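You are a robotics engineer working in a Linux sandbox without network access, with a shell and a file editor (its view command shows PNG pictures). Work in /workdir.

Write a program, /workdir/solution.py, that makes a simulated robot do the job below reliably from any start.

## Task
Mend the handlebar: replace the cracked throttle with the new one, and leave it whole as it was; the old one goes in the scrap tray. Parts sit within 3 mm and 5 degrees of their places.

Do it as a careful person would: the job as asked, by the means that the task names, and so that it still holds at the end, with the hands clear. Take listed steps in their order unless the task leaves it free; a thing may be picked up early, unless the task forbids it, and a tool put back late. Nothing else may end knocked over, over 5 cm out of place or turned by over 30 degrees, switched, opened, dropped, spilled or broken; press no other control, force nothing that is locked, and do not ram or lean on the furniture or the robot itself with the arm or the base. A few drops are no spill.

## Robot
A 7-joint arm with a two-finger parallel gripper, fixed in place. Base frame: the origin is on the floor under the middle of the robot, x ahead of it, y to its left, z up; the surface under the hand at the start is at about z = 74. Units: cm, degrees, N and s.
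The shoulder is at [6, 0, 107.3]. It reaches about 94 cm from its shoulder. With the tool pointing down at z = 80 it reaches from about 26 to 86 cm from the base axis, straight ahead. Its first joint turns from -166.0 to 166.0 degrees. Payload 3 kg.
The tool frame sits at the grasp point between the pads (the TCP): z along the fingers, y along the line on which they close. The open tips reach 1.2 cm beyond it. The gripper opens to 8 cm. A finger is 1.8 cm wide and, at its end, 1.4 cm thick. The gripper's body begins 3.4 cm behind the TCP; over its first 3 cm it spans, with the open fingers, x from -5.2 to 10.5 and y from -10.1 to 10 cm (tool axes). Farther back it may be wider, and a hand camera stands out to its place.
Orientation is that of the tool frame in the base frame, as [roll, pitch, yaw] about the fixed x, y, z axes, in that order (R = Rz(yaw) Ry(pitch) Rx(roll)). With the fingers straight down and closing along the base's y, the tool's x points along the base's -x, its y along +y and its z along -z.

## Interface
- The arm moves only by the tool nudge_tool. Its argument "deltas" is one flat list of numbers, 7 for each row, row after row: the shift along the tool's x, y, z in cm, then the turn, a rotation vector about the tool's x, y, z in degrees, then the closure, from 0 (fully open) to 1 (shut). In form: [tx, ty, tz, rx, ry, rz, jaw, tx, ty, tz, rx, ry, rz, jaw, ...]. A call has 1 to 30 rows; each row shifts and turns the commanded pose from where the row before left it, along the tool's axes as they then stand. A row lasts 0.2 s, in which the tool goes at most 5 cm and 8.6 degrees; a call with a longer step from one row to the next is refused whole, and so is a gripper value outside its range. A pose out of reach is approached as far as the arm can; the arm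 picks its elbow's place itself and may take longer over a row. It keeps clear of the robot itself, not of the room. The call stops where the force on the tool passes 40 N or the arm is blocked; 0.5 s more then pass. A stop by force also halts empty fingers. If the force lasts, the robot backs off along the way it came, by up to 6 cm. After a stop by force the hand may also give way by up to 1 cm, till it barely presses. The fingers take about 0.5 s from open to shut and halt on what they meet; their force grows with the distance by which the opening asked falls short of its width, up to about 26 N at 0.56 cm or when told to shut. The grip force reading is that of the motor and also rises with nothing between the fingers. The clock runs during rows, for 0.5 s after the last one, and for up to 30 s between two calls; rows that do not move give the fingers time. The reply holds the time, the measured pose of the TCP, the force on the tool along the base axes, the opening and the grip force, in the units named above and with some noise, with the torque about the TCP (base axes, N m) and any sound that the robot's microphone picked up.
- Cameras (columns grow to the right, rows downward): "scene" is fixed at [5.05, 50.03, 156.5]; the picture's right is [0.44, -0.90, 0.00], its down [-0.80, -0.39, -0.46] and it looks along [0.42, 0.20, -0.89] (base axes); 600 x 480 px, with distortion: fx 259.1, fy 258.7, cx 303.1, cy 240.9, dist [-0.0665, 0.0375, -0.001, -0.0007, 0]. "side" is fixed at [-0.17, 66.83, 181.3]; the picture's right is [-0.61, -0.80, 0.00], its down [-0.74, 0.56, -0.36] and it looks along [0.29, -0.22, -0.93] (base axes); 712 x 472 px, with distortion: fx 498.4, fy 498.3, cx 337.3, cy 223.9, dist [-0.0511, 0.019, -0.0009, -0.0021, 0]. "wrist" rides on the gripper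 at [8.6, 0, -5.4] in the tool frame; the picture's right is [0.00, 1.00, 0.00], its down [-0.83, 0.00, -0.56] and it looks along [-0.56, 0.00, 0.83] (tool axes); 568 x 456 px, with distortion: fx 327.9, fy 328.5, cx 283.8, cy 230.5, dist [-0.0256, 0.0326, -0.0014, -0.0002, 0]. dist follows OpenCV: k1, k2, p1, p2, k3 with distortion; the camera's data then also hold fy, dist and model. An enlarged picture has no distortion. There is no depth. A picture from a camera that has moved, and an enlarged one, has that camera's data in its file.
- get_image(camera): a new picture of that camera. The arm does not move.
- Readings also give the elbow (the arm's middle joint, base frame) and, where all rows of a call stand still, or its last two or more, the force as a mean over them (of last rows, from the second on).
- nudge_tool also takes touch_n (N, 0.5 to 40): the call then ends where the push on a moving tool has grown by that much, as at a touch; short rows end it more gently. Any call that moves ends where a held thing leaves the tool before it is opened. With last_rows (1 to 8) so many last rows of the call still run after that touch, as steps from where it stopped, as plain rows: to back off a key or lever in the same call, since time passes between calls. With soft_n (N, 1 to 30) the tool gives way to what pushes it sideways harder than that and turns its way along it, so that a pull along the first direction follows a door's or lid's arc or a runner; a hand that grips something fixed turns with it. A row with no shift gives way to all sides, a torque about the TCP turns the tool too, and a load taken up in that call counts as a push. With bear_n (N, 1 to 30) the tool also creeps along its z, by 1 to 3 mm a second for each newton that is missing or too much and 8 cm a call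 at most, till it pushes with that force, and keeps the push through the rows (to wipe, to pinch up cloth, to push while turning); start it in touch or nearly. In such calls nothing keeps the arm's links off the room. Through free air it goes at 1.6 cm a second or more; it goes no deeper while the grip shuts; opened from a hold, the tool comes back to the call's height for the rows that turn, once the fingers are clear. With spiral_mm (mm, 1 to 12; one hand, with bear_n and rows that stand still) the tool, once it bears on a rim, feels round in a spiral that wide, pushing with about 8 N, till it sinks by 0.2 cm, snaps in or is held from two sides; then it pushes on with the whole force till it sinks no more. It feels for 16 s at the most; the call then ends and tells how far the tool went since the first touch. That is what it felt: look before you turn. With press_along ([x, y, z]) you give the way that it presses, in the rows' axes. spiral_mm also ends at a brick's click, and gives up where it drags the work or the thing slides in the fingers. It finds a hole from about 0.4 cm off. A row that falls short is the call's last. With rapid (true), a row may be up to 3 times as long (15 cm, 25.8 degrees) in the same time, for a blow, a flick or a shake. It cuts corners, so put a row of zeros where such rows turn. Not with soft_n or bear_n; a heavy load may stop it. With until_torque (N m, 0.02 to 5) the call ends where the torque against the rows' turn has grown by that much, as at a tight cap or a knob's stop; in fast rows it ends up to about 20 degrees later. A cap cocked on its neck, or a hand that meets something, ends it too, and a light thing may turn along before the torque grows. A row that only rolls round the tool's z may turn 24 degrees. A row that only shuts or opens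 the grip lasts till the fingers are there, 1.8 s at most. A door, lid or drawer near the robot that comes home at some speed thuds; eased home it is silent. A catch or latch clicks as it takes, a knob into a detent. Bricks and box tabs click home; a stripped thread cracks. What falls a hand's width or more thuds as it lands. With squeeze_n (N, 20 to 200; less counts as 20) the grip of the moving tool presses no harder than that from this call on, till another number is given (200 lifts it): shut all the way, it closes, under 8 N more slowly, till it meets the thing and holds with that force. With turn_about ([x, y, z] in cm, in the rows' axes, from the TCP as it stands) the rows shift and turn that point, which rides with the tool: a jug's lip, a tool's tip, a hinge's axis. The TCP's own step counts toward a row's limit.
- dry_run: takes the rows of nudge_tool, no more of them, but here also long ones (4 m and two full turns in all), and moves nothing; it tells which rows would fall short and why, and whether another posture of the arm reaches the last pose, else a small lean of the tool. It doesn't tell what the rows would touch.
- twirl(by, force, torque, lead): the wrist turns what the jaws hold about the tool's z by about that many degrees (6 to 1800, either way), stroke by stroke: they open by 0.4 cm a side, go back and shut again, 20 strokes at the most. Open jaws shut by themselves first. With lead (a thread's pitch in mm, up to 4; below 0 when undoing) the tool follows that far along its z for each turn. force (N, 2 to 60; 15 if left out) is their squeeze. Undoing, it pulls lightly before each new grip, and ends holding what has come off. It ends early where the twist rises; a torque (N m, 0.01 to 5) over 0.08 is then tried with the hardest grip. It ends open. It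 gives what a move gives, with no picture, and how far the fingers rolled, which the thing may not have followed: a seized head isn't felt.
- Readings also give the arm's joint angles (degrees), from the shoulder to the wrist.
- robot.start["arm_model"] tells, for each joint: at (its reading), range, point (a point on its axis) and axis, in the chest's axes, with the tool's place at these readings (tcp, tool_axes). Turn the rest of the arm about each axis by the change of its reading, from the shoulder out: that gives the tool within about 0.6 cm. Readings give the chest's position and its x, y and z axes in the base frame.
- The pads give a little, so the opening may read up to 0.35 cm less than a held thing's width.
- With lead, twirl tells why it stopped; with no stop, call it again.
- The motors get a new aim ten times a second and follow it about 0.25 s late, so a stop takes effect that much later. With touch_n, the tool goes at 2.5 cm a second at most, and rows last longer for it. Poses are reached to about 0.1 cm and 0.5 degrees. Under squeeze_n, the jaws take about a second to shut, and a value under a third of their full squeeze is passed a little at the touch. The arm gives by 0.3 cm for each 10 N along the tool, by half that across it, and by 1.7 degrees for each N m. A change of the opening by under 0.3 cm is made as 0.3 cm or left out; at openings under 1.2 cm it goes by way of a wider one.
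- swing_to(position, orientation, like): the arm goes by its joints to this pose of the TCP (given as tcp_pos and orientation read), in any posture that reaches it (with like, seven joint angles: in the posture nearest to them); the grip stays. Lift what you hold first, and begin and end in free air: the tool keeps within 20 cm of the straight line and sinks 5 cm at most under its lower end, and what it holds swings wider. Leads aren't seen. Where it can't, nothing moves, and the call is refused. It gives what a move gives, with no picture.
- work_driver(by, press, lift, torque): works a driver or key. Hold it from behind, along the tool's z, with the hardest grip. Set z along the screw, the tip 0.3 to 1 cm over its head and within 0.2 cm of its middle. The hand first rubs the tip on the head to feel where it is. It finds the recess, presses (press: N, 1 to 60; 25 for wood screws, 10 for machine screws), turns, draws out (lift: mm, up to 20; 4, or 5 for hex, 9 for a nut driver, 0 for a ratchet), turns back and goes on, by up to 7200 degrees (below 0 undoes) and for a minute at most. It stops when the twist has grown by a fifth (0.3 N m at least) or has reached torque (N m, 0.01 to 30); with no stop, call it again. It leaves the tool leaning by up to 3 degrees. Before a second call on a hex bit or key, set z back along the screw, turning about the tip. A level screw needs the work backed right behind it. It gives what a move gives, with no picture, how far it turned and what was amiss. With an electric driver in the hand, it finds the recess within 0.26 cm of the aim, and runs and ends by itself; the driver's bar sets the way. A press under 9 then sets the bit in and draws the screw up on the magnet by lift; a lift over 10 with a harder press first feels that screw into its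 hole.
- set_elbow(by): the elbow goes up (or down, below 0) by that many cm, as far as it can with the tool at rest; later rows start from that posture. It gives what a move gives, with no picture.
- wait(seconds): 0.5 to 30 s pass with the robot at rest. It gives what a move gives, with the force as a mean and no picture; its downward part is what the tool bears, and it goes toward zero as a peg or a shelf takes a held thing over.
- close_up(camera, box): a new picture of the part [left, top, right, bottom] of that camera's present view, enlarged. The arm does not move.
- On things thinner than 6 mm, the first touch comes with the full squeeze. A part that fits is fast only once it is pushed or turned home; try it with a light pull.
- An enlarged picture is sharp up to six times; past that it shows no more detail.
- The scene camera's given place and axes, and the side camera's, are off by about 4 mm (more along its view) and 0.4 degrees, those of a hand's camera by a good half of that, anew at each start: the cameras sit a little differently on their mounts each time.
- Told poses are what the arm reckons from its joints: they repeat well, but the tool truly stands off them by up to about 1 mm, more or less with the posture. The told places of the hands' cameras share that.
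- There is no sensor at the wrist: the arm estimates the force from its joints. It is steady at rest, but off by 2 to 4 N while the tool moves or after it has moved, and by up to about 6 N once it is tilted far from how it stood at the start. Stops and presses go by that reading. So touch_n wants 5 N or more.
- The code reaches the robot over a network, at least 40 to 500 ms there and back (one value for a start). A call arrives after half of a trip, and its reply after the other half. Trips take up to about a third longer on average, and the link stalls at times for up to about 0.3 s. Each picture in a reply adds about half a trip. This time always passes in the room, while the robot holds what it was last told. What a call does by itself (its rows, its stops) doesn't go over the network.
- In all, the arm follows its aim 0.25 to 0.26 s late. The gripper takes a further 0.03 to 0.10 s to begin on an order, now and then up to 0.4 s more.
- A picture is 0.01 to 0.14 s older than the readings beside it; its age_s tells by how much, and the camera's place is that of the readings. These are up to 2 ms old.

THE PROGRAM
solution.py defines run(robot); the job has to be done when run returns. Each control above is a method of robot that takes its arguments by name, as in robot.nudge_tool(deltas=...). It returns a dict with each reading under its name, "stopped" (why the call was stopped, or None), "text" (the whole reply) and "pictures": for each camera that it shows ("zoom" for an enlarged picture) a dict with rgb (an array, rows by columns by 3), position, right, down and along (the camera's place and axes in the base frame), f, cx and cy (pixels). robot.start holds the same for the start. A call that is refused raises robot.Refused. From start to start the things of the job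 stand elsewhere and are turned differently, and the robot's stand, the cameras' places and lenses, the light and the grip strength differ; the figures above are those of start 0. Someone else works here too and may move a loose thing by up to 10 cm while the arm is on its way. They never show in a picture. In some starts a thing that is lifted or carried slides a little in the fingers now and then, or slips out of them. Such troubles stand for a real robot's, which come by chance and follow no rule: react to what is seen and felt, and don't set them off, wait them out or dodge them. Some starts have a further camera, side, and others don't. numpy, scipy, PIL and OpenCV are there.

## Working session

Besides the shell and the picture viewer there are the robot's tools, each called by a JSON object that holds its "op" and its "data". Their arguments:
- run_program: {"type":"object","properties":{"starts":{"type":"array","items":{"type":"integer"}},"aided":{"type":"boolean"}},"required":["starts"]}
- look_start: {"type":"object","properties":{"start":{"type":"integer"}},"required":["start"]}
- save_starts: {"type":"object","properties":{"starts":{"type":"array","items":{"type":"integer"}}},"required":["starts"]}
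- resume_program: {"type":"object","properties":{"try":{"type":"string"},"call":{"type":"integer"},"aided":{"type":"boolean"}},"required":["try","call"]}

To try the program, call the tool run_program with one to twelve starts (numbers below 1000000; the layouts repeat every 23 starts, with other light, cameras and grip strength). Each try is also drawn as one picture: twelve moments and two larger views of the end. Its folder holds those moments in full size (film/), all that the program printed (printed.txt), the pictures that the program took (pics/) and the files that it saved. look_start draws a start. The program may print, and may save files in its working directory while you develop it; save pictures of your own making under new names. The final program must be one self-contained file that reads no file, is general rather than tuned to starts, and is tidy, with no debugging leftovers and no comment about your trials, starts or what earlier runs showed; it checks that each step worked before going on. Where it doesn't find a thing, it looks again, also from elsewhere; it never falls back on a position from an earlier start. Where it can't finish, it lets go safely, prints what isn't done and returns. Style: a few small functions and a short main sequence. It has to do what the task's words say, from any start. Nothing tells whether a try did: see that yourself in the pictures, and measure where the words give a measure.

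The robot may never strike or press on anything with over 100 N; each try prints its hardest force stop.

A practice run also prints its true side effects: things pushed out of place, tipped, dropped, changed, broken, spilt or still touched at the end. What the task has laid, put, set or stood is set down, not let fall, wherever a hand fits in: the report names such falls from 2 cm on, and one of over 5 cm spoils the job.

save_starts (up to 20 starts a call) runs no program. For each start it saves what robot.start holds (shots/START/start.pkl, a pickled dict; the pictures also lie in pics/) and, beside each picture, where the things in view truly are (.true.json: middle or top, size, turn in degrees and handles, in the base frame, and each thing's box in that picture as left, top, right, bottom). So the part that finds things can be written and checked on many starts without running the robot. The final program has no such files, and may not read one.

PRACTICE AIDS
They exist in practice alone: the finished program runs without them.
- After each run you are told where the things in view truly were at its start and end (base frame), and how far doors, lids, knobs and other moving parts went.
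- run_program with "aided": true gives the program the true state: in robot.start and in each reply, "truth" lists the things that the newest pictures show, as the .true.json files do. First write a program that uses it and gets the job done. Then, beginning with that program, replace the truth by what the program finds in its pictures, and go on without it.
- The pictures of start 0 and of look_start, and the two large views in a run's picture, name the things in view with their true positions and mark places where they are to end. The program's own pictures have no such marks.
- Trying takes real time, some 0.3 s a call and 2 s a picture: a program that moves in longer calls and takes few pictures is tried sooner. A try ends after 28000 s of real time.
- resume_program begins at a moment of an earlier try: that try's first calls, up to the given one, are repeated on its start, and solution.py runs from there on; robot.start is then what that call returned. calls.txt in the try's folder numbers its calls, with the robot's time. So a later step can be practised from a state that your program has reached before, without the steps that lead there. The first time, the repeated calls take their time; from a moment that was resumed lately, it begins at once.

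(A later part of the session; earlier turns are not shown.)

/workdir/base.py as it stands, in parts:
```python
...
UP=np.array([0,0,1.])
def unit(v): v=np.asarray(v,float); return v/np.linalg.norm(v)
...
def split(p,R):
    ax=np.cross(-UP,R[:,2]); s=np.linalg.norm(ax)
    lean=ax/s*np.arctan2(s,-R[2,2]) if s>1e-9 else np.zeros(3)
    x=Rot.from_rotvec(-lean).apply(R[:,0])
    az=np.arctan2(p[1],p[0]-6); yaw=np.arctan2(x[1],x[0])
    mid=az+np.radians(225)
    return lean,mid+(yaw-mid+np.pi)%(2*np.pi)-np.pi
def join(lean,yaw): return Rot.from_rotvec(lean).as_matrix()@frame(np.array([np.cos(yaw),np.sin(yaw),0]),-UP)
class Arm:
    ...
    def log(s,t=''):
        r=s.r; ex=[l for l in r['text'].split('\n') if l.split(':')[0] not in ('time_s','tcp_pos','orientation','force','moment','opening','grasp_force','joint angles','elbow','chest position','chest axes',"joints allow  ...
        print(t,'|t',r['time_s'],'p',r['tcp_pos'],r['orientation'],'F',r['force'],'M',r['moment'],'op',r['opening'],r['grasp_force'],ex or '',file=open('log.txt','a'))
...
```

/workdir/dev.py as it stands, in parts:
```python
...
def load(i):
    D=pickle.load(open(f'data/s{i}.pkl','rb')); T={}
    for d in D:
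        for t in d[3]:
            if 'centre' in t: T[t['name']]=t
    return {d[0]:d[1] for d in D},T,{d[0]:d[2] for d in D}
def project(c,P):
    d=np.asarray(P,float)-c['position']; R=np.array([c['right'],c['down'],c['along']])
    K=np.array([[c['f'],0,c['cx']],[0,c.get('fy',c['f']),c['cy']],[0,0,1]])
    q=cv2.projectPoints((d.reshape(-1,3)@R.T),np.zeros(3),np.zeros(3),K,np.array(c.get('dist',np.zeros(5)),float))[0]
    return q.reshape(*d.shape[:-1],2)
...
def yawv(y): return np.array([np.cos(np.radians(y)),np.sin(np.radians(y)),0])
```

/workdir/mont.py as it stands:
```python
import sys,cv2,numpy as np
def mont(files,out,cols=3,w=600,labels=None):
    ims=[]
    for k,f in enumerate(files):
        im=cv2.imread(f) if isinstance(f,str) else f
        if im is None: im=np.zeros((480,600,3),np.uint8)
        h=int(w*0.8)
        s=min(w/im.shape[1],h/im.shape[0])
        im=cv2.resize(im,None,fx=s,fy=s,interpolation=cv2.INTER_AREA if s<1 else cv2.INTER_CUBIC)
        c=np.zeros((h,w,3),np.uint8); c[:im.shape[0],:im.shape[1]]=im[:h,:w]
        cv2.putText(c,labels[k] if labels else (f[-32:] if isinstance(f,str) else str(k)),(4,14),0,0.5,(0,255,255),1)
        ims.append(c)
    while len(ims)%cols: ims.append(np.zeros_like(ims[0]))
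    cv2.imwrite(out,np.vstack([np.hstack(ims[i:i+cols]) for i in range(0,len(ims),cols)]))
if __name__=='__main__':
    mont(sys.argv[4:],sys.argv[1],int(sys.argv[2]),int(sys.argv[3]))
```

View /workdir/pics/m1.png

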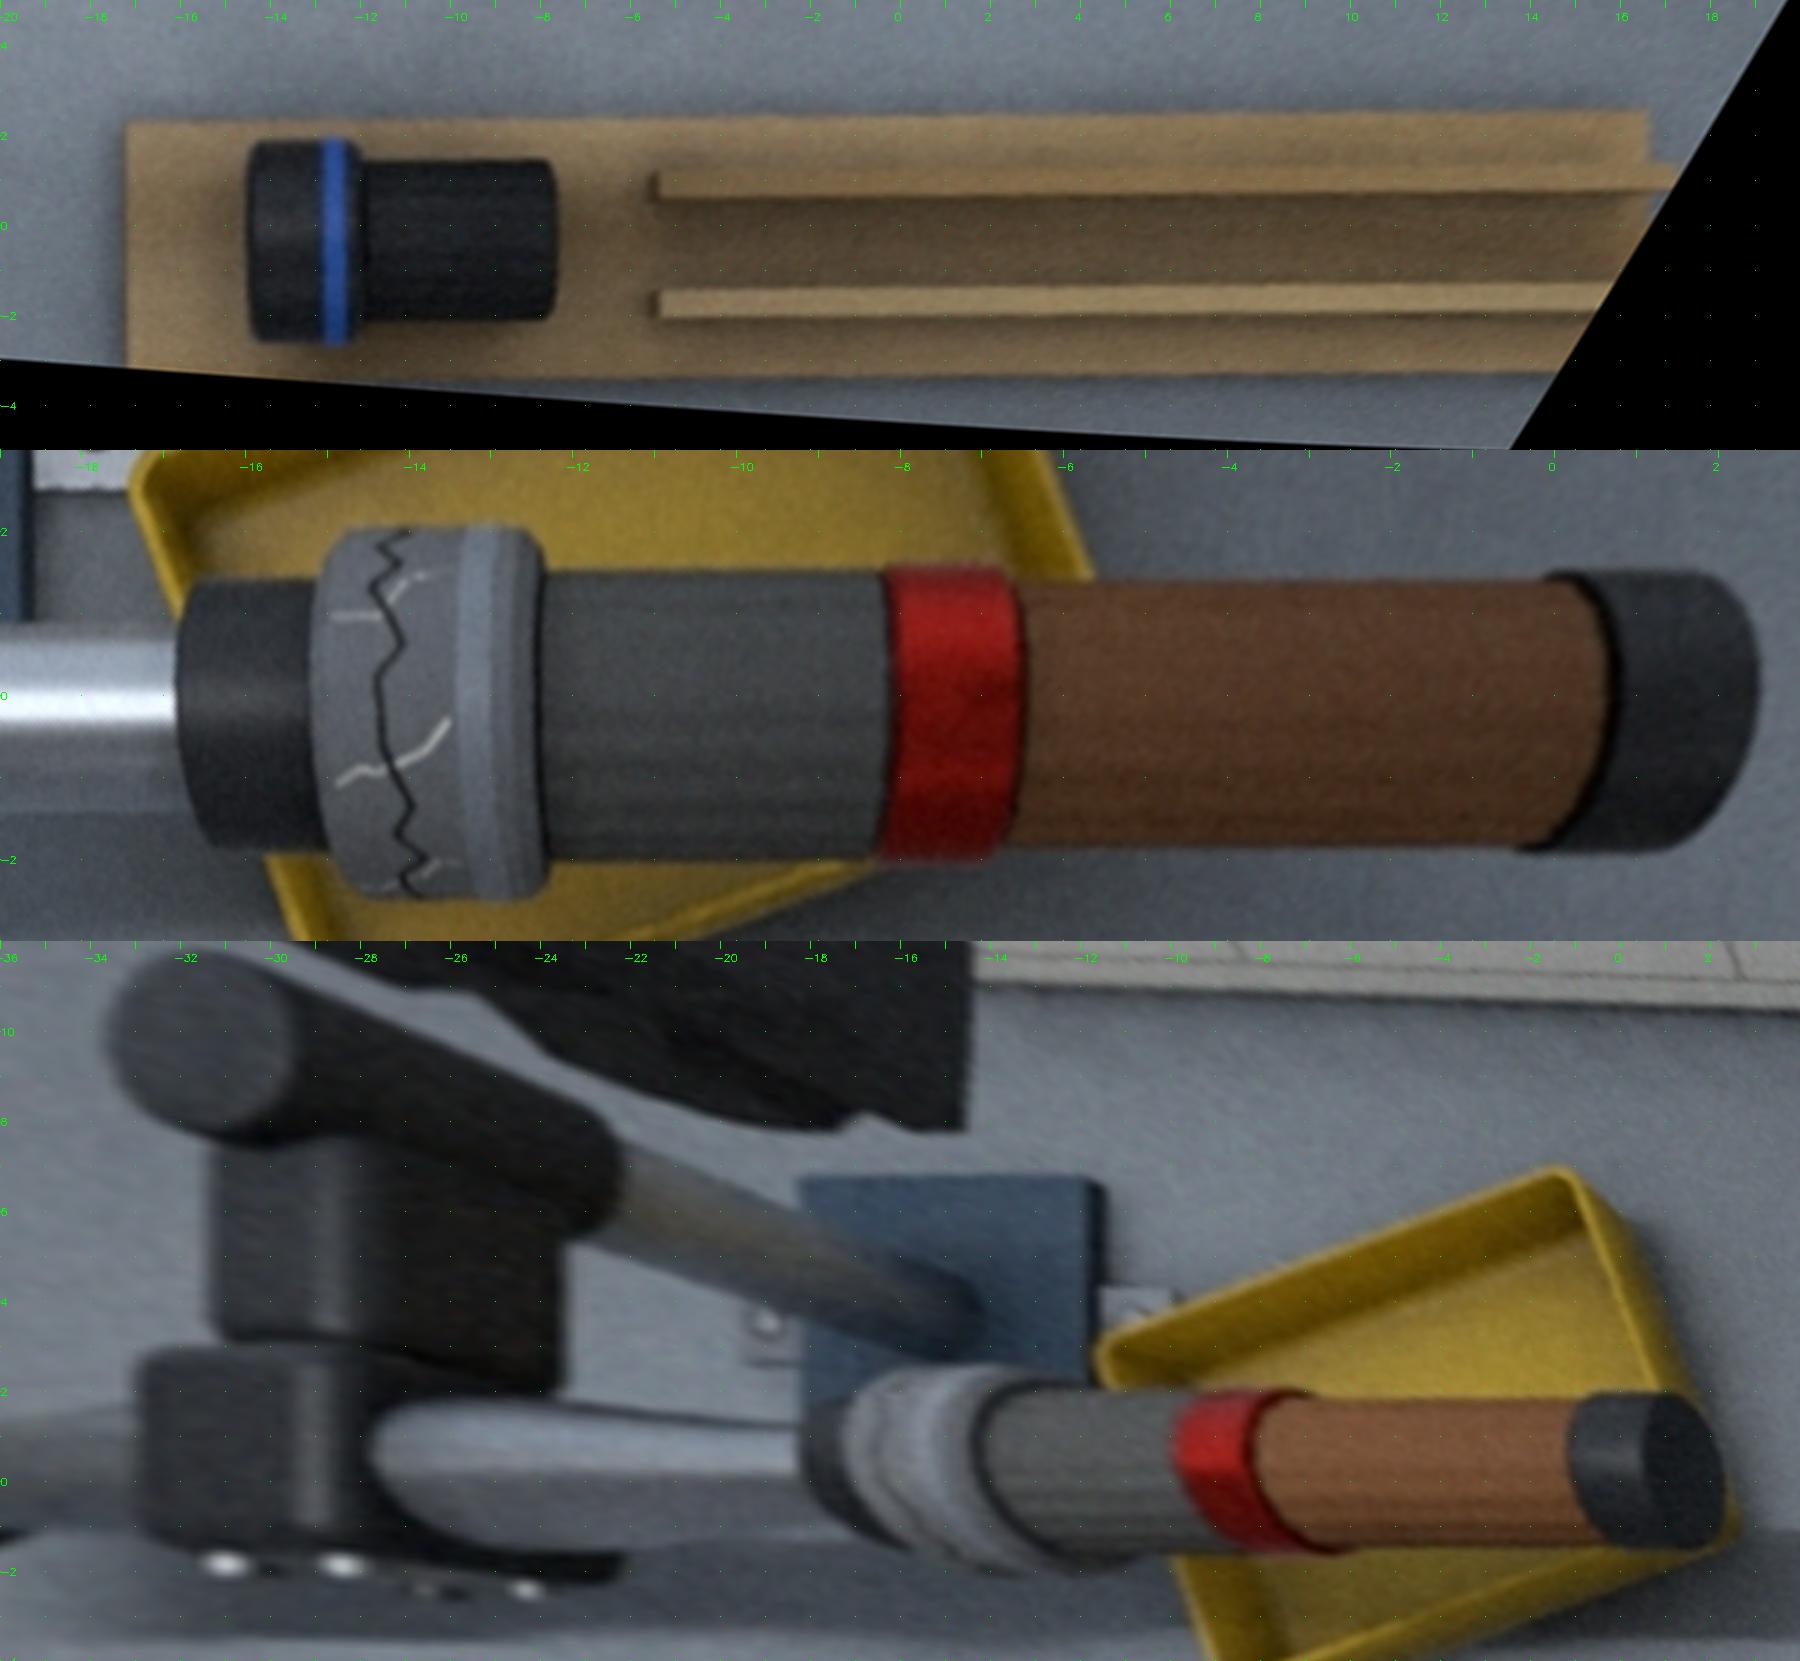

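```bash
cd /workdir; cat > col.py <<'E'
from dev import *
np.set_printoptions(precision=2,suppress=True)
def samp(c,P):
    q=project(c,P); im=cv2.GaussianBlur(c['rgb'].astype(np.float32),(0,0),1.0)
    ok=(q[:,0]>3)&(q[:,0]<564)&(q[:,1]>3)&(q[:,1]<315)
    q=q[ok].round().astype(int); return im[q[:,1],q[:,0]]
def cyl(c,O,u,s0,s1,r):
    v=c['position']-(O+u*(s0+s1)/2); v=unit(v-u*(v@u)); w=np.cross(u,v)
    return np.array([O+u*s+r*(np.cos(t)*v+np.sin(t)*w) for s in np.linspace(s0,s1,6) for t in np.linspace(-.9,.9,9)])
A={}
for f in sorted(glob.glob('data/s*.pkl')):
    i=int(f[6:-4]); V,T,_=load(i)
    u=yawv(T['cracked throttle']['yaw']); n=np.cross(UP,u); E=np.array(T['bar end cap']['centre'])-.2*u
    tabs=[]
    for k in ('over1','over2','over3','bar1','bar2','bar3','bar4','bar5'):
        c=V[k]; im=c['rgb'].astype(float)
        tab=np.median(samp(V['over2'],np.array([E+x*u+y*n-10.5*UP for x in np.arange(-10,25,2) for y in np.arange(-20,6,2)])),0)
        tabs.append(np.median(im[:315].reshape(-1,3),0)[1])
        r=T['parts rest']; ex=yawv(r['yaw']); ey=np.cross(UP,ex); rc=np.array(r['centre']); t=T['scrap tray']; tx=yawv(t['yaw']); ty=np.cross(UP,tx)
        l=T['leaflet']; lx=yawv(l['yaw']); ly=np.cross(UP,lx)
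        S=dict(cap=cyl(c,E,u,.5,1.2,1.7),grip=cyl(c,E,u,-6,-1,1.6),red=cyl(c,E,u,-7.7,-7.1,1.8),sleeve=cyl(c,E,u,-11.5,-8.7,1.75),hous=cyl(c,E,u,-14.2,-12.5,2.2))
        if k=='over2': S.update(wood=np.array([rc+x*ex+y*ey for x in np.arange(2,16) for y in np.arange(-2.2,2.3,.4)]),table=np.array([E+x*u+y*n-10.5*UP for x in np.arange(-10,25,1) for y in np.arange(-20,6,1)]),new=cyl(c,np.array(T['new throttle']['centre']),ex,0,2.5,1.75))
        if k=='over1' and abs((np.array(t['centre'])-E)@n)>10: S.update(tray=np.array([np.array(t['centre'])+x*tx+y*ty for x in np.arange(-6,6) for y in np.arange(-4,4)]))
        if k=='bar4': S.update(paper=np.array([np.array(l['centre'])+x*lx+(-9.65+y*.7)*ly+(-13.3+y*.96)*UP for x in np.arange(-15,15) for y in np.arange(1,6)]))
        for nm,P in S.items():
            v=samp(c,P)
            if len(v): A.setdefault(nm,[]).append(v/tab)
    print(i,tab,tab/tab[1],np.array(tabs))
for nm,v in A.items():
    v=np.vstack(v)+0.04; f=np.c_[np.log(v[:,0]/v[:,1]),np.log(v[:,2]/v[:,1]),v.mean(1)-.04]
    print('%7s'%nm,'r/g',np.percentile(f[:,0],[2,15,50,85,98]),'b/g',np.percentile(f[:,1],[2,15,50,85,98]),'I',np.percentile(f[:,2],[2,15,50,85,98]))
E
python3 col.py
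```

```text
0 [106.65 114.59 123.56] [0.93 1.   1.08] [110. 100. 119. 102. 107. 130. 122. 101.]
1 [122.56 130.67 124.59] [0.94 1.   0.95] [131. 109. 120. 122. 125. 129. 133. 110.]
14 [136.71 134.19 137.68] [1.02 1.   1.03] [139. 121. 132. 125. 129. 140. 135. 114.]
16 [113.89 118.17 123.35] [0.96 1.   1.04] [120. 106. 114. 108. 109. 127. 109. 109.]
17 [130.56 141.36 156.4 ] [0.92 1.   1.11] [144. 115. 135. 128. 133. 151. 150. 125.]
2 [124.84 124.95 120.35] [1.   1.   0.96] [139. 103. 121. 137. 133. 137. 138. 113.]
21 [166.47 174.37 189.93] [0.95 1.   1.09] [180. 145. 169. 145. 169. 175. 172. 143.]
22 [164.25 175.11 180.65] [0.94 1.   1.03] [187. 147. 172. 180. 169. 192. 183. 171.]
3 [124.45 131.28 136.34] [0.95 1.   1.04] [146. 115. 125. 128. 129. 136. 140. 122.]
4 [157.7  147.82 141.54] [1.07 1.   0.96] [157. 124. 138. 139. 146. 162. 160. 125.]
5 [153.21 164.14 170.38] [0.93 1.   1.04] [153. 136. 161. 134. 154. 141. 162. 135.]
6 [126.68 132.98 136.98] [0.95 1.   1.03] [138. 112. 138. 130. 136. 146. 137. 125.]
7 [ 93.72  98.59 102.41] [0.95 1.   1.04] [107.  86. 102.  96.  96. 109.  94.  93.]
8 [145.3  149.2  146.81] [0.97 1.   0.98] [174. 120. 156. 138. 134. 174. 165. 152.]
9 [113.94 119.57 127.99] [0.95 1.   1.07] [121.  97. 100. 103. 108. 123. 124.  99.]
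    cap r/g [-0.03 -0.01  0.01  0.03  0.09] b/g [-0.07 -0.01  0.02  0.04  0.06] I [0.18 0.22 0.35 0.58 0.88]
   grip r/g [0.19 0.39 0.42 0.45 0.48] b/g [-0.54 -0.48 -0.42 -0.36 -0.12] I [0.28 0.41 0.61 0.82 0.91]
    red r/g [0.22 0.95 1.48 1.72 1.88] b/g [-0.54 -0.38 -0.24 -0.09 -0.  ] I [0.22 0.27 0.46 0.78 1.07]
 sleeve r/g [0.   0.02 0.04 0.05 0.1 ] b/g [-0.11 -0.06 -0.04 -0.02 -0.  ] I [0.27 0.41 0.64 0.8  0.89]
   hous r/g [-0.02  0.    0.02  0.04  0.07] b/g [-0.07 -0.02 -0.    0.02  0.04] I [0.34 0.51 0.83 1.08 1.28]
   tray r/g [0.18 0.21 0.23 0.25 0.27] b/g [-1.1  -0.99 -0.86 -0.73 -0.64] I [0.82 0.94 1.04 1.12 1.19]
   wood r/g [0.17 0.19 0.21 0.24 0.32] b/g [-0.52 -0.38 -0.33 -0.28 -0.25] I [0.41 0.52 0.74 1.02 1.2 ]
  table r/g [-0.04 -0.02 -0.01  0.19  0.25] b/g [-0.4  -0.27  0.01  0.03  0.05] I [0.43 0.82 1.   1.09 1.15]
    new r/g [-0.03 -0.    0.02  0.04  0.13] b/g [-0.14 -0.    0.02  0.04  0.07] I [0.15 0.19 0.33 0.42 0.48]
  paper r/g [0.   0.04 0.05 0.37 0.99] b/g [-0.46 -0.22 -0.07 -0.04  0.02] I [0.29 0.67 1.18 1.4  1.55]
```

```bash
mkdir -p /workdir/src; cd /workdir/src; cat > a_geometry.py <<'E'
"""Replace the cracked throttle on the handlebar.

The wrist camera finds the bar, the parts rest, the scrap tray and the parts by
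fitting their outlines. Cap, grip and collar wait on the rest while the throttle
is changed. Units are cm, degrees and N. A pose is a 4x4 matrix; a part's x axis
is its own axis and points towards the free end of the bar.
"""
import itertools

import cv2
import numpy as np
from scipy.ndimage import gaussian_filter1d
from scipy.spatial import ConvexHull
from scipy.spatial.transform import Rotation

X, Y, UP = np.eye(3)


class Trouble(Exception):
    """A step did not work."""


# ---------------------------------------------------------------- geometry

def unit(v):
    return v / np.linalg.norm(v, axis=-1, keepdims=True)


def shift(v):
    pose = np.eye(4)
    pose[:3, 3] = v
    return pose


def turn(axis, degrees=1.0):
    pose = np.eye(4)
    pose[:3, :3] = Rotation.from_rotvec(axis * degrees, degrees=True).as_matrix()
    return pose


def frame(origin, x, z=UP):
    """The pose whose x axis is x and whose z axis is as near to z as it can be."""
    x = unit(x)
    y = unit(np.cross(z if abs(unit(z) @ x) < 0.999 else np.roll(z, 1), x))
    pose = shift(origin)
    pose[:3, :3] = np.column_stack([x, y, np.cross(x, y)])
    return pose


def inv(pose):
    return np.linalg.inv(pose)


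def at(pose):
    return pose[:3, 3]


def axis_of(pose):
    return pose[:3, 0]


def carry(pose, points):
    return points @ pose[:3, :3].T + at(pose)


def angle(a, b):
    return np.degrees(np.arccos(np.clip(unit(a) @ unit(b), -1, 1)))


def rotation(pose):
    return Rotation.from_matrix(pose[:3, :3]).as_rotvec(degrees=True)


class Solid:
    """A convex body of one colour, with points along its edges."""

    def __init__(self, corners, colour=None, spacing=0.5):
        hull = ConvexHull(corners)
        self.corners, self.colour = corners, colour
        self.planes = np.unique(hull.equations.round(6), axis=0)
        edges = []
        for i, (face, others) in enumerate(zip(hull.simplices, hull.neighbors)):
            for k, j in enumerate(others):
                sides = hull.equations[[i, j], :3]
                if j > i and sides[0] @ sides[1] < 0.9999:
                    a, b = corners[np.delete(face, k)]
                    n = int(np.linalg.norm(b - a) / spacing) + 1
                    edges += [[a + (b - a) * (t + 0.5) / n, unit(b - a), *sides] for t in range(n)]
        self.edges = np.array(edges)

    def entry(self, eye, points):
        """Where the lines from eye (0) to the points (1) enter the body; inf if they miss."""
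        height = self.planes[:, :3] @ eye + self.planes[:, 3]
        rate = (points - eye) @ self.planes[:, :3].T + 1e-12
        enter = np.where(rate < 0, -height / rate, 0).max(1)
        leave = np.where(rate > 0, -height / rate, np.inf).min(1)
        return np.where(enter < leave, enter, np.inf)


def corners_of(x, y, z):
    return np.array(list(itertools.product(x, y, z)), float)


def block(x, y, z, colour=None):
    return Solid(corners_of(x, y, z), colour)


def drum(x0, x1, radius, colour=None, chamfer=0.06):
    t = np.linspace(0, 2 * np.pi, 48, endpoint=False)
    rings = [(x0, radius - chamfer), (x0 + chamfer, radius), (x1 - chamfer, radius), (x1, radius - chamfer)]
    return Solid(np.vstack([np.c_[x + 0 * t, r * np.cos(t), r * np.sin(t)] for x, r in rings]), colour, 0.3)

E
cat > c_vision.py <<'E'

# ------------------------------------------------------------------ vision

def ramp(x, none, full):
    return np.clip((x - none) / (full - none), 0, 1)


def likeness(rgb, colour):
    """How much colours, given as multiples of the table's colour, look like the named one."""
    logs = np.log(rgb + 0.04)
    warm, blue, light = logs[..., 0] - logs[..., 1], logs[..., 2] - logs[..., 1], rgb.mean(-1)
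    if colour == "red":
        return ramp(warm, 0.55, 0.85)
    if colour == "brown":
        return ramp(warm, 0.27, 0.36) * ramp(warm, 0.75, 0.6) * ramp(blue, -0.12, -0.25) * ramp(blue, -0.8, -0.65)
    if colour == "wood":
        return ramp(warm, 0.07, 0.14) * ramp(warm, 0.36, 0.28) * ramp(blue, -0.12, -0.22) * ramp(blue, -0.65, -0.52)
    if colour == "yellow":
        return ramp(blue, -0.45, -0.65) * ramp(warm, 0.5, 0.35)
    plain = ramp(warm, 0.17, 0.09) * ramp(blue, -0.22, -0.13)
    if colour == "black":
        return plain * np.maximum(ramp(light, 0.65, 0.35), ramp(blue, 0.2, 0.35))
    if colour == "grey":
        return plain * ramp(light, 1.0, 0.65) * ramp(blue, 0.2, 0.1)
    return plain * ramp(blue, -0.01, -0.05) * ramp(light, 0.7, 1.0)


class Camera:
    """What is learnt about the wrist camera: its colour balance and its mounting error."""

    def __init__(self, picture, tool):
        self.mount = inv(tool) @ told_pose(picture)
        self.error = np.eye(4)
        self.white = None


def told_pose(picture):
    return frame(picture["position"], picture["right"], picture["along"])


class View:
    """One picture of the wrist camera."""

    def __init__(self, picture, camera, opening):
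        self.camera, self.told = camera, told_pose(picture)
        self.raw = cv2.GaussianBlur(picture["rgb"].astype(np.float32), (0, 0), 0.8)
        self.f = np.array([picture["f"], picture.get("fy", picture["f"])])
        self.centre = np.array([picture["cx"], picture["cy"]])
        self.lens = np.array(picture.get("dist", np.zeros(5)), float)
        self.tool = self.told @ inv(camera.mount)
        self.fingers = [(FINGER, self.tool @ turn(UP, a) @ shift(Y * opening / 2)) for a in (0, 180)]

    @property
    def pose(self):
        return self.told @ self.camera.error

    def white(self):
        if self.camera.white is not None:
            return self.camera.white
        pixels = self.raw[::4, ::4].reshape(-1, 3)
        plain = pixels[np.ptp(pixels, axis=1) < 0.25 * pixels.mean(1) + 1]
        return np.median(plain[plain.mean(1) >= np.median(plain.mean(1))], axis=0) * 0.92 + 1

    def project(self, points):
        local = carry(inv(self.pose), points)
        x, y = np.moveaxis(local[..., :2] / np.maximum(local[..., 2:], 0.5), -1, 0).clip(-2, 2)
        k1, k2, p1, p2, k3 = self.lens
        r2 = x * x + y * y
        gain = 1 + r2 * (k1 + r2 * (k2 + r2 * k3))
        return np.stack([x * gain + 2 * p1 * x * y + p2 * (r2 + 2 * x * x),
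                         y * gain + 2 * p2 * x * y + p1 * (r2 + 2 * y * y)], -1) * self.f + self.centre

    def shows(self, points, margin=3):
        pixels = self.project(points)
        return ((pixels > margin) & (pixels < np.array(self.raw.shape[1::-1]) - margin)).all(-1)

    def colours(self, points):
        pixels = self.project(points).astype(np.float32)
        return cv2.remap(self.raw, pixels, None, cv2.INTER_LINEAR, borderMode=cv2.BORDER_REPLICATE) / self.white()

    def blobs(self, colour, z, least, most):
        """Patches of a colour, as seen on the level z: their points, if their area (cm2) is in range."""
        mask = (likeness(self.raw / self.white(), colour) > 0.5).astype(np.uint8)
        count, labels, stats, _ = cv2.connectedComponentsWithStats(cv2.morphologyEx(mask, cv2.MORPH_OPEN, np.ones((3, 3))))
        matrix = np.array([[self.f[0], 0, self.centre[0]], [0, self.f[1], self.centre[1]], [0, 0, 1]])
        for k in np.flatnonzero(stats[1:, cv2.CC_STAT_AREA] > 15) + 1:
            pixels = np.argwhere(labels == k)[::3, ::-1].astype(float)
            flat = cv2.undistortPoints(pixels[:, None], matrix, self.lens)[:, 0]
            rays = np.c_[flat, np.ones(len(flat))] @ self.pose[:3, :3].T
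            depth = (z - self.pose[2, 3]) / np.minimum(rays[:, 2], -0.05)
            if least < 3 * np.sum((depth / self.f[0]) ** 2 / np.linalg.norm(rays, axis=1)) < most:
                yield at(self.pose) + rays * depth[:, None]


def outline(solids, pose, view, hiding=()):
    """The visible outline of a thing: points, outward directions and the colour within."""
    eye = carry(inv(pose), at(view.pose))
    found = []
    for solid in solids:
        points, tangents, side1, side2 = solid.edges.transpose(1, 0, 2)
        rim = np.sum((points - eye) * side1, 1) * np.sum((points - eye) * side2, 1) < 0
        points, out = points[rim], unit(np.cross(tangents[rim], points[rim] - eye))
        out *= np.sign(np.sum(out * (side1 + side2)[rim], 1))[:, None]
        probe = points + 0.03 * out
        keep = view.shows(carry(pose, points)) & (np.abs(np.sum(unit(points - eye) * tangents[rim], 1)) < 0.9)
        for other in solids:
            if other is not solid:
                keep &= other.entry(eye, probe) > (1e9 if other.colour == solid.colour else 0.985)
        for others, place in [*view.fingers, *hiding]:
            into = inv(place) @ pose
            for other in others:
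                alike = other.colour == solid.colour
                keep &= other.entry(carry(into, eye), carry(into, probe)) > (1e9 if alike else 0.985)
        if keep.any():
            found.append((carry(pose, points[keep]), out[keep] @ pose[:3, :3].T, solid.colour))
    return found


def edges_near(view, points, out, colour, reach):
    """Search across an outline, reach pixels each way: offsets (cm), pixel sizes (cm) and certainties."""
    size = np.linalg.norm(points - at(view.pose), axis=1) / view.f[0]
    pitch = max(0.5, reach / 12)
    steps = np.arange(-24, 25) * pitch
    rgb = view.colours(points[:, None] + out[:, None] * (size[:, None] * steps)[..., None])
    drop = -gaussian_filter1d(likeness(rgb, colour), 3, axis=1, order=1) * 7.5
    if reach > 3:
        response = drop.clip(0)
    else:
        change = np.linalg.norm(gaussian_filter1d(np.sqrt(rgb), 1.5, axis=1, order=1), axis=2)
        response = change * (0.25 + drop.clip(0)[:, 24:25]) * 30
    best = np.argmax(response * np.exp(-0.5 * (steps / reach) ** 2) * (np.abs(steps) <= 1.5 * reach), axis=1).clip(1, 47)
    before, peak, after = (response[np.arange(len(best)), best + k] for k in (-1, 0, 1))
    fine = (0.5 * (after - before) / np.maximum(2 * peak - before - after, 1e-9)).clip(-1, 1)
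    return (steps[best] + fine * pitch) * size, size, ramp(peak, 0.1, 0.6)


def fit(solids, pose, views, give, reaches, hiding=(), calibrate=False):
    """Move a thing till its outline lies on the edges in the views.

    give holds how far it may be off: along its axes (cm) and about them (degrees).
    With calibrate, the camera's mounting error is found as well.
    """
    first, camera = pose, views[0].camera
    spread = np.r_[give, [0.25] * 3, [0.25] * 3] + 1e-6
    spread[6:] *= 1 if calibrate else 1e-5
    for reach in reaches:
        rows, offsets, weights = [], [], []
        for view in views:
            for points, out, colour in outline(solids, pose, view, hiding):
                offset, size, sure = edges_near(view, points, out, colour, reach)
                pulls = [np.c_[out @ of[:3, :3], np.radians(np.cross(points - at(of), out)) @ of[:3, :3]]
                         for of in (pose, view.pose)]
                rows.append(np.c_[pulls[0], -pulls[1]] / size[:, None])
                offsets.append(offset / size)
                weights.append(sure)
        if not rows:
            break
        rows, offsets, weights = np.vstack(rows), np.concatenate(offsets), np.concatenate(weights)
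        moved = inv(first) @ pose
        so_far = np.r_[at(moved), rotation(moved), at(camera.error), rotation(camera.error)] * (np.arange(12) < 6 + 6 * calibrate)
        noise, step = reach / 3, np.zeros(12)
        for width in (3, 1.5, 1, 1):
            w = weights / (1 + ((offsets - rows @ step) / (width * noise)) ** 2) ** 2 / (3 * noise) ** 2
            step = np.linalg.solve(rows.T * w @ rows + np.diag(spread ** -2.0), rows.T * w @ offsets - so_far / spread ** 2)
        pose = pose @ shift(step[:3]) @ turn(step[3:6])
        if calibrate:
            camera.error = camera.error @ shift(step[6:9]) @ turn(step[9:])
    return pose


def agreement(solids, pose, view, hiding=(), reach=2.5):
    """The share of a thing's outline that the view bears out; nan if too little of it is in sight."""
    marks = []
    for points, out, colour in outline(solids, pose, view, hiding):
        offset, size, sure = edges_near(view, points, out, colour, reach)
        inside = likeness(view.colours((points - out * np.maximum(0.2, 3 * size)[:, None])[None])[0], colour)
        marks += list(sure * ramp(np.abs(offset / size), 1.2 * reach, 0.5 * reach) * ramp(inside, 0.05, 0.4))
    return np.mean(marks) if len(marks) > 14 else np.nan

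E
cat > b_things.py <<'E'

# -------------------------------------------------------------- the things

class Part:
    """A round part: its drums (from, to, radius, chamfer) and its seat, counted from the bar's end."""

    def __init__(self, name, colour, seat, drums):
        self.name, self.colour, self.seat, self.drums = name, colour, seat, drums
        self.solids = [drum(a, b, r, colour, c) for a, b, r, c in drums]


CAP = Part("bar end cap", "black", 0.2, [(-0.2, 1.4, 1.7, 0.1), (-1.4, -0.2, 0.78, 0.06)])
GRIP = Part("half grip", "brown", -3.35, [(-3.3, 3.3, 1.6, 0.06)])
COLLAR = Part("spacer collar", "red", -7.4, [(-0.7, 0.7, 1.8, 0.06)])
THROTTLE = [(-0.8, 3.2, 1.75, 0.06), (-3.2, -0.8, 2.2, 0.25)]
OLD = Part("cracked throttle", "grey", -11.3, THROTTLE)
NEW = Part("new throttle", "black", -11.3, THROTTLE)

FINGER = [block((-0.95, 0.95), (-0.05, 1.45), (-1.1, 1.25), "black"),
          Solid(np.vstack([corners_of((-1, 1), (0.7, 1.5), [-1.0]), corners_of((-1.2, 1.2), (1.3, 3.0), [-3.6])]))]
TRAY = [block((-7.5, 7.5), (-5.5, 5.5), (0, 3), "yellow")]
REST = [block((-17.5, 17.5), (-3, 3), (0, 0.8), "wood")]


def assembly(parts):
    return [drum(a + p.seat, b + p.seat, r, p.colour, c) for p in parts for a, b, r, c in p.drums]

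E
cd ..; cat > dev.py <<'E'
import pickle,glob,time,numpy as np,cv2,os
from mont import mont
np.set_printoptions(precision=2,suppress=True,linewidth=200)
exec(''.join(open(f).read() for f in sorted(glob.glob('/workdir/src/[a-y]_*.py'))))
def yawv(y): return np.array([np.cos(np.radians(y)),np.sin(np.radians(y)),0])
def load(i):
    D=pickle.load(open(f'/workdir/data/s{i}.pkl','rb')); T={}
    for d in D:
        for t in d[3]:
            if 'centre' in t: T[t['name']]=t
    tool=np.eye(4); tool[:3,3],tool[:3,:3]=D[0][2]
    cam=Camera(D[0][1],tool)
    V={d[0]:View(d[1],cam,8.) for d in D}
    u=yawv(T['cracked throttle']['yaw'])
    E=np.mean([np.array(T[p.name]['centre'])-p.seat*u for p in (CAP,GRIP,COLLAR,OLD)],0)
    bar=frame(E,u)
    cam.white=np.median(V['over2'].colours(carry(bar,corners_of(np.arange(-10,25,2),np.arange(-20,6,2),[-10.5]))[None])[0]*V['over2'].white(),0)
    return V,T,bar,cam
SURV=sorted(int(f.split('/s')[-1][:-4]) for f in glob.glob('/workdir/data/s*.pkl'))
def draw(view,solids,pose,hiding=(),k=2,crop=True,reach=2.5,im=None):
    if im is None: im=cv2.resize(np.clip(view.raw[:,:,::-1]/view.white()[::-1]*140,0,255).astype(np.uint8),None,fx=k,fy=k,interpolation=cv2.INTER_CUBIC)
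    Q=[]
    for P,out,col in outline(solids,pose,view,hiding):
        off,size,sure=edges_near(view,P,out,col,reach)
        for q,o,s in zip(view.project(P),off/size,sure):
            cv2.circle(im,tuple(((q+.5)*k-.5).round().astype(int).tolist()),1,(0,255,0) if s>.5 and abs(o)<1 else (0,0,255) if s>.5 else (255,0,255),-1); Q.append(q*k)
    if crop and Q:
        Q=np.array(Q); a=(Q.min(0)-40).clip(0).astype(int); b=(Q.max(0)+40).astype(int); im=im[a[1]:b[1],a[0]:b[0]]
    return im
E
cat > t1.py <<'E'
from dev import *
S=assembly([CAP,GRIP,COLLAR,OLD])
res={}
for i in SURV:
    V,T,bar,cam=load(i); vs=[V['bar%d'%k] for k in range(1,6)]
    t=time.time()
    p=fit(S,bar@shift([.3,-.3,.2]),vs,[2,2,2,0,5,5],[12,8,5,4,2.5,2,1.5,1.5],calibrate=True)
    d=inv(bar)@p
    print(i,'bar err',at(d),rotation(d),'cam',at(cam.error),rotation(cam.error),np.array([agreement(S,p,v) for v in vs]),'%.1fs'%(time.time()-t))
    for v in vs:
        for P,out,col in outline(S,p,v):
            off,size,sure=edges_near(v,P,out,col,1.5); L=carry(inv(p),P); o=out@p[:3,:3]
            for l,oo,f,s in zip(L,o,off,sure):
                if s>.5: res.setdefault((col,'side' if abs(oo[0])<.1 else 'ring %.1f'%(round(l[0]*2)/2), 'h' if l[0]<-12.1 else ''),[]).append(f)
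    if i==1: mont([draw(v,S,p) for v in vs]+[draw(V['over1'],S,p,k=4)],'pics/m1.png',3,640)
for k,v in sorted(res.items()): print(k,len(v),'%.3f %.3f'%(np.median(v),1.48*np.median(np.abs(v-np.median(v)))))
E
python3 t1.py
```

```text
0 bar err [ 0.09 -0.02 -0.05] [-0.    0.04 -0.06] cam [ 0.02 -0.04 -0.15] [0.08 0.01 0.06] [0.88 0.84 0.76 0.82 0.83] 0.4s
1 bar err [ 0.09  0.01 -0.04] [-0.   -0.04 -0.11] cam [0.04 0.12 0.27] [-0.06 -0.06  0.07] [0.85 0.9  0.84 0.86 0.89] 0.4s
2 bar err [-0.09  0.03 -0.03] [0.   0.05 0.08] cam [ 0.19 -0.16  0.57] [0.04 0.06 0.06] [0.86 0.83 0.78 0.79 0.81] 0.4s
3 bar err [-0.07 -0.02 -0.07] [ 0.   -0.04 -0.  ] cam [ 0.13  0.13 -0.09] [0.08 0.09 0.09] [0.84 0.83 0.8  0.85 0.86] 0.3s
4 bar err [ 0.02 -0.07 -0.01] [-0.    0.05 -0.12] cam [ 0.1  -0.19 -0.69] [0.16 0.06 0.01] [0.82 0.8  0.73 0.78 0.84] 0.4s
5 bar err [ 0.05  0.09 -0.12] [-0.   0.3 -0.4] cam [ 0.15  0.07 -0.35] [-0.01  0.09  0.05] [0.86 0.9  0.75 0.77 0.85] 0.4s
6 bar err [-0.02 -0.06 -0.03] [ 0.   -0.05 -0.  ] cam [-0.2  0.1 -0.2] [ 0.01 -0.12  0.03] [0.8  0.82 0.77 0.83 0.87] 0.4s
7 bar err [0.05 0.01 0.01] [ 0.   -0.09 -0.01] cam [-0.28 -0.08 -0.27] [ 0.13 -0.07  0.04] [0.85 0.77 0.74 0.83 0.85] 0.4s
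8 bar err [-0.1   0.05  0.01] [-0.   -0.06 -0.1 ] cam [-0.18  0.02 -0.64] [0.14 0.01 0.05] [0.86 0.92 0.77 0.84 0.83] 0.3s
9 bar err [-0.22 -0.04  0.02] [-0.   -0.09  0.17] cam [0.1  0.21 0.04] [0.04 0.11 0.06] [0.86 0.84 0.79 0.87 0.9 ] 0.3s
14 bar err [-0.08  0.01  0.04] [-0.   -0.07  0.18] cam [-0.1   0.08 -0.34] [0.21 0.1  0.1 ] [0.88 0.88 0.76 0.85 0.88] 0.3s
16 bar err [-0.04  0.05 -0.08] [-0.    0.08  0.16] cam [-0.08 -0.07 -0.6 ] [0.16 0.05 0.04] [0.8  0.84 0.68 0.82 0.82] 0.3s
17 bar err [-0.14  0.14 -0.08] [-0.   -0.07 -0.04] cam [ 0.22  0.31 -0.02] [0.02 0.17 0.06] [0.84 0.83 0.78 0.86 0.87] 0.3s
21 bar err [ 0.02 -0.08 -0.08] [ 0.   -0.07 -0.23] cam [0.02 0.08 0.12] [0.13 0.05 0.05] [0.89 0.86 0.72 0.83 0.88] 0.3s
22 bar err [-0.06 -0.04  0.05] [-0.   -0.22  0.12] cam [-0.23 -0.11 -0.39] [ 0.07 -0.07  0.  ] [0.81 0.85 0.74 0.81 0.83] 0.4s
('black', 'ring 0.0', '') 604 0.052 0.039
('black', 'ring 1.5', '') 1599 0.007 0.025
('black', 'side', '') 768 -0.028 0.028
('brown', 'ring -6.5', '') 1313 -0.018 0.027
('brown', 'ring 0.0', '') 683 -0.005 0.026
('brown', 'side', '') 3285 -0.011 0.015
('grey', 'ring -12.0', '') 13 -0.009 0.037
('grey', 'ring -12.0', 'h') 77 -0.002 0.043
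('grey', 'ring -12.5', 'h') 408 -0.020 0.038
('grey', 'ring -14.0', 'h') 380 0.072 0.042
('grey', 'ring -14.5', 'h') 860 0.073 0.034
('grey', 'ring -8.0', '') 267 -0.029 0.030
('grey', 'side', '') 1556 -0.004 0.016
('grey', 'side', 'h') 842 0.011 0.027
('red', 'ring -6.5', '') 309 0.016 0.063
('red', 'ring -7.0', '') 248 -0.010 0.018
('red', 'ring -8.0', '') 1301 -0.008 0.035
('red', 'side', '') 825 -0.042 0.026
```

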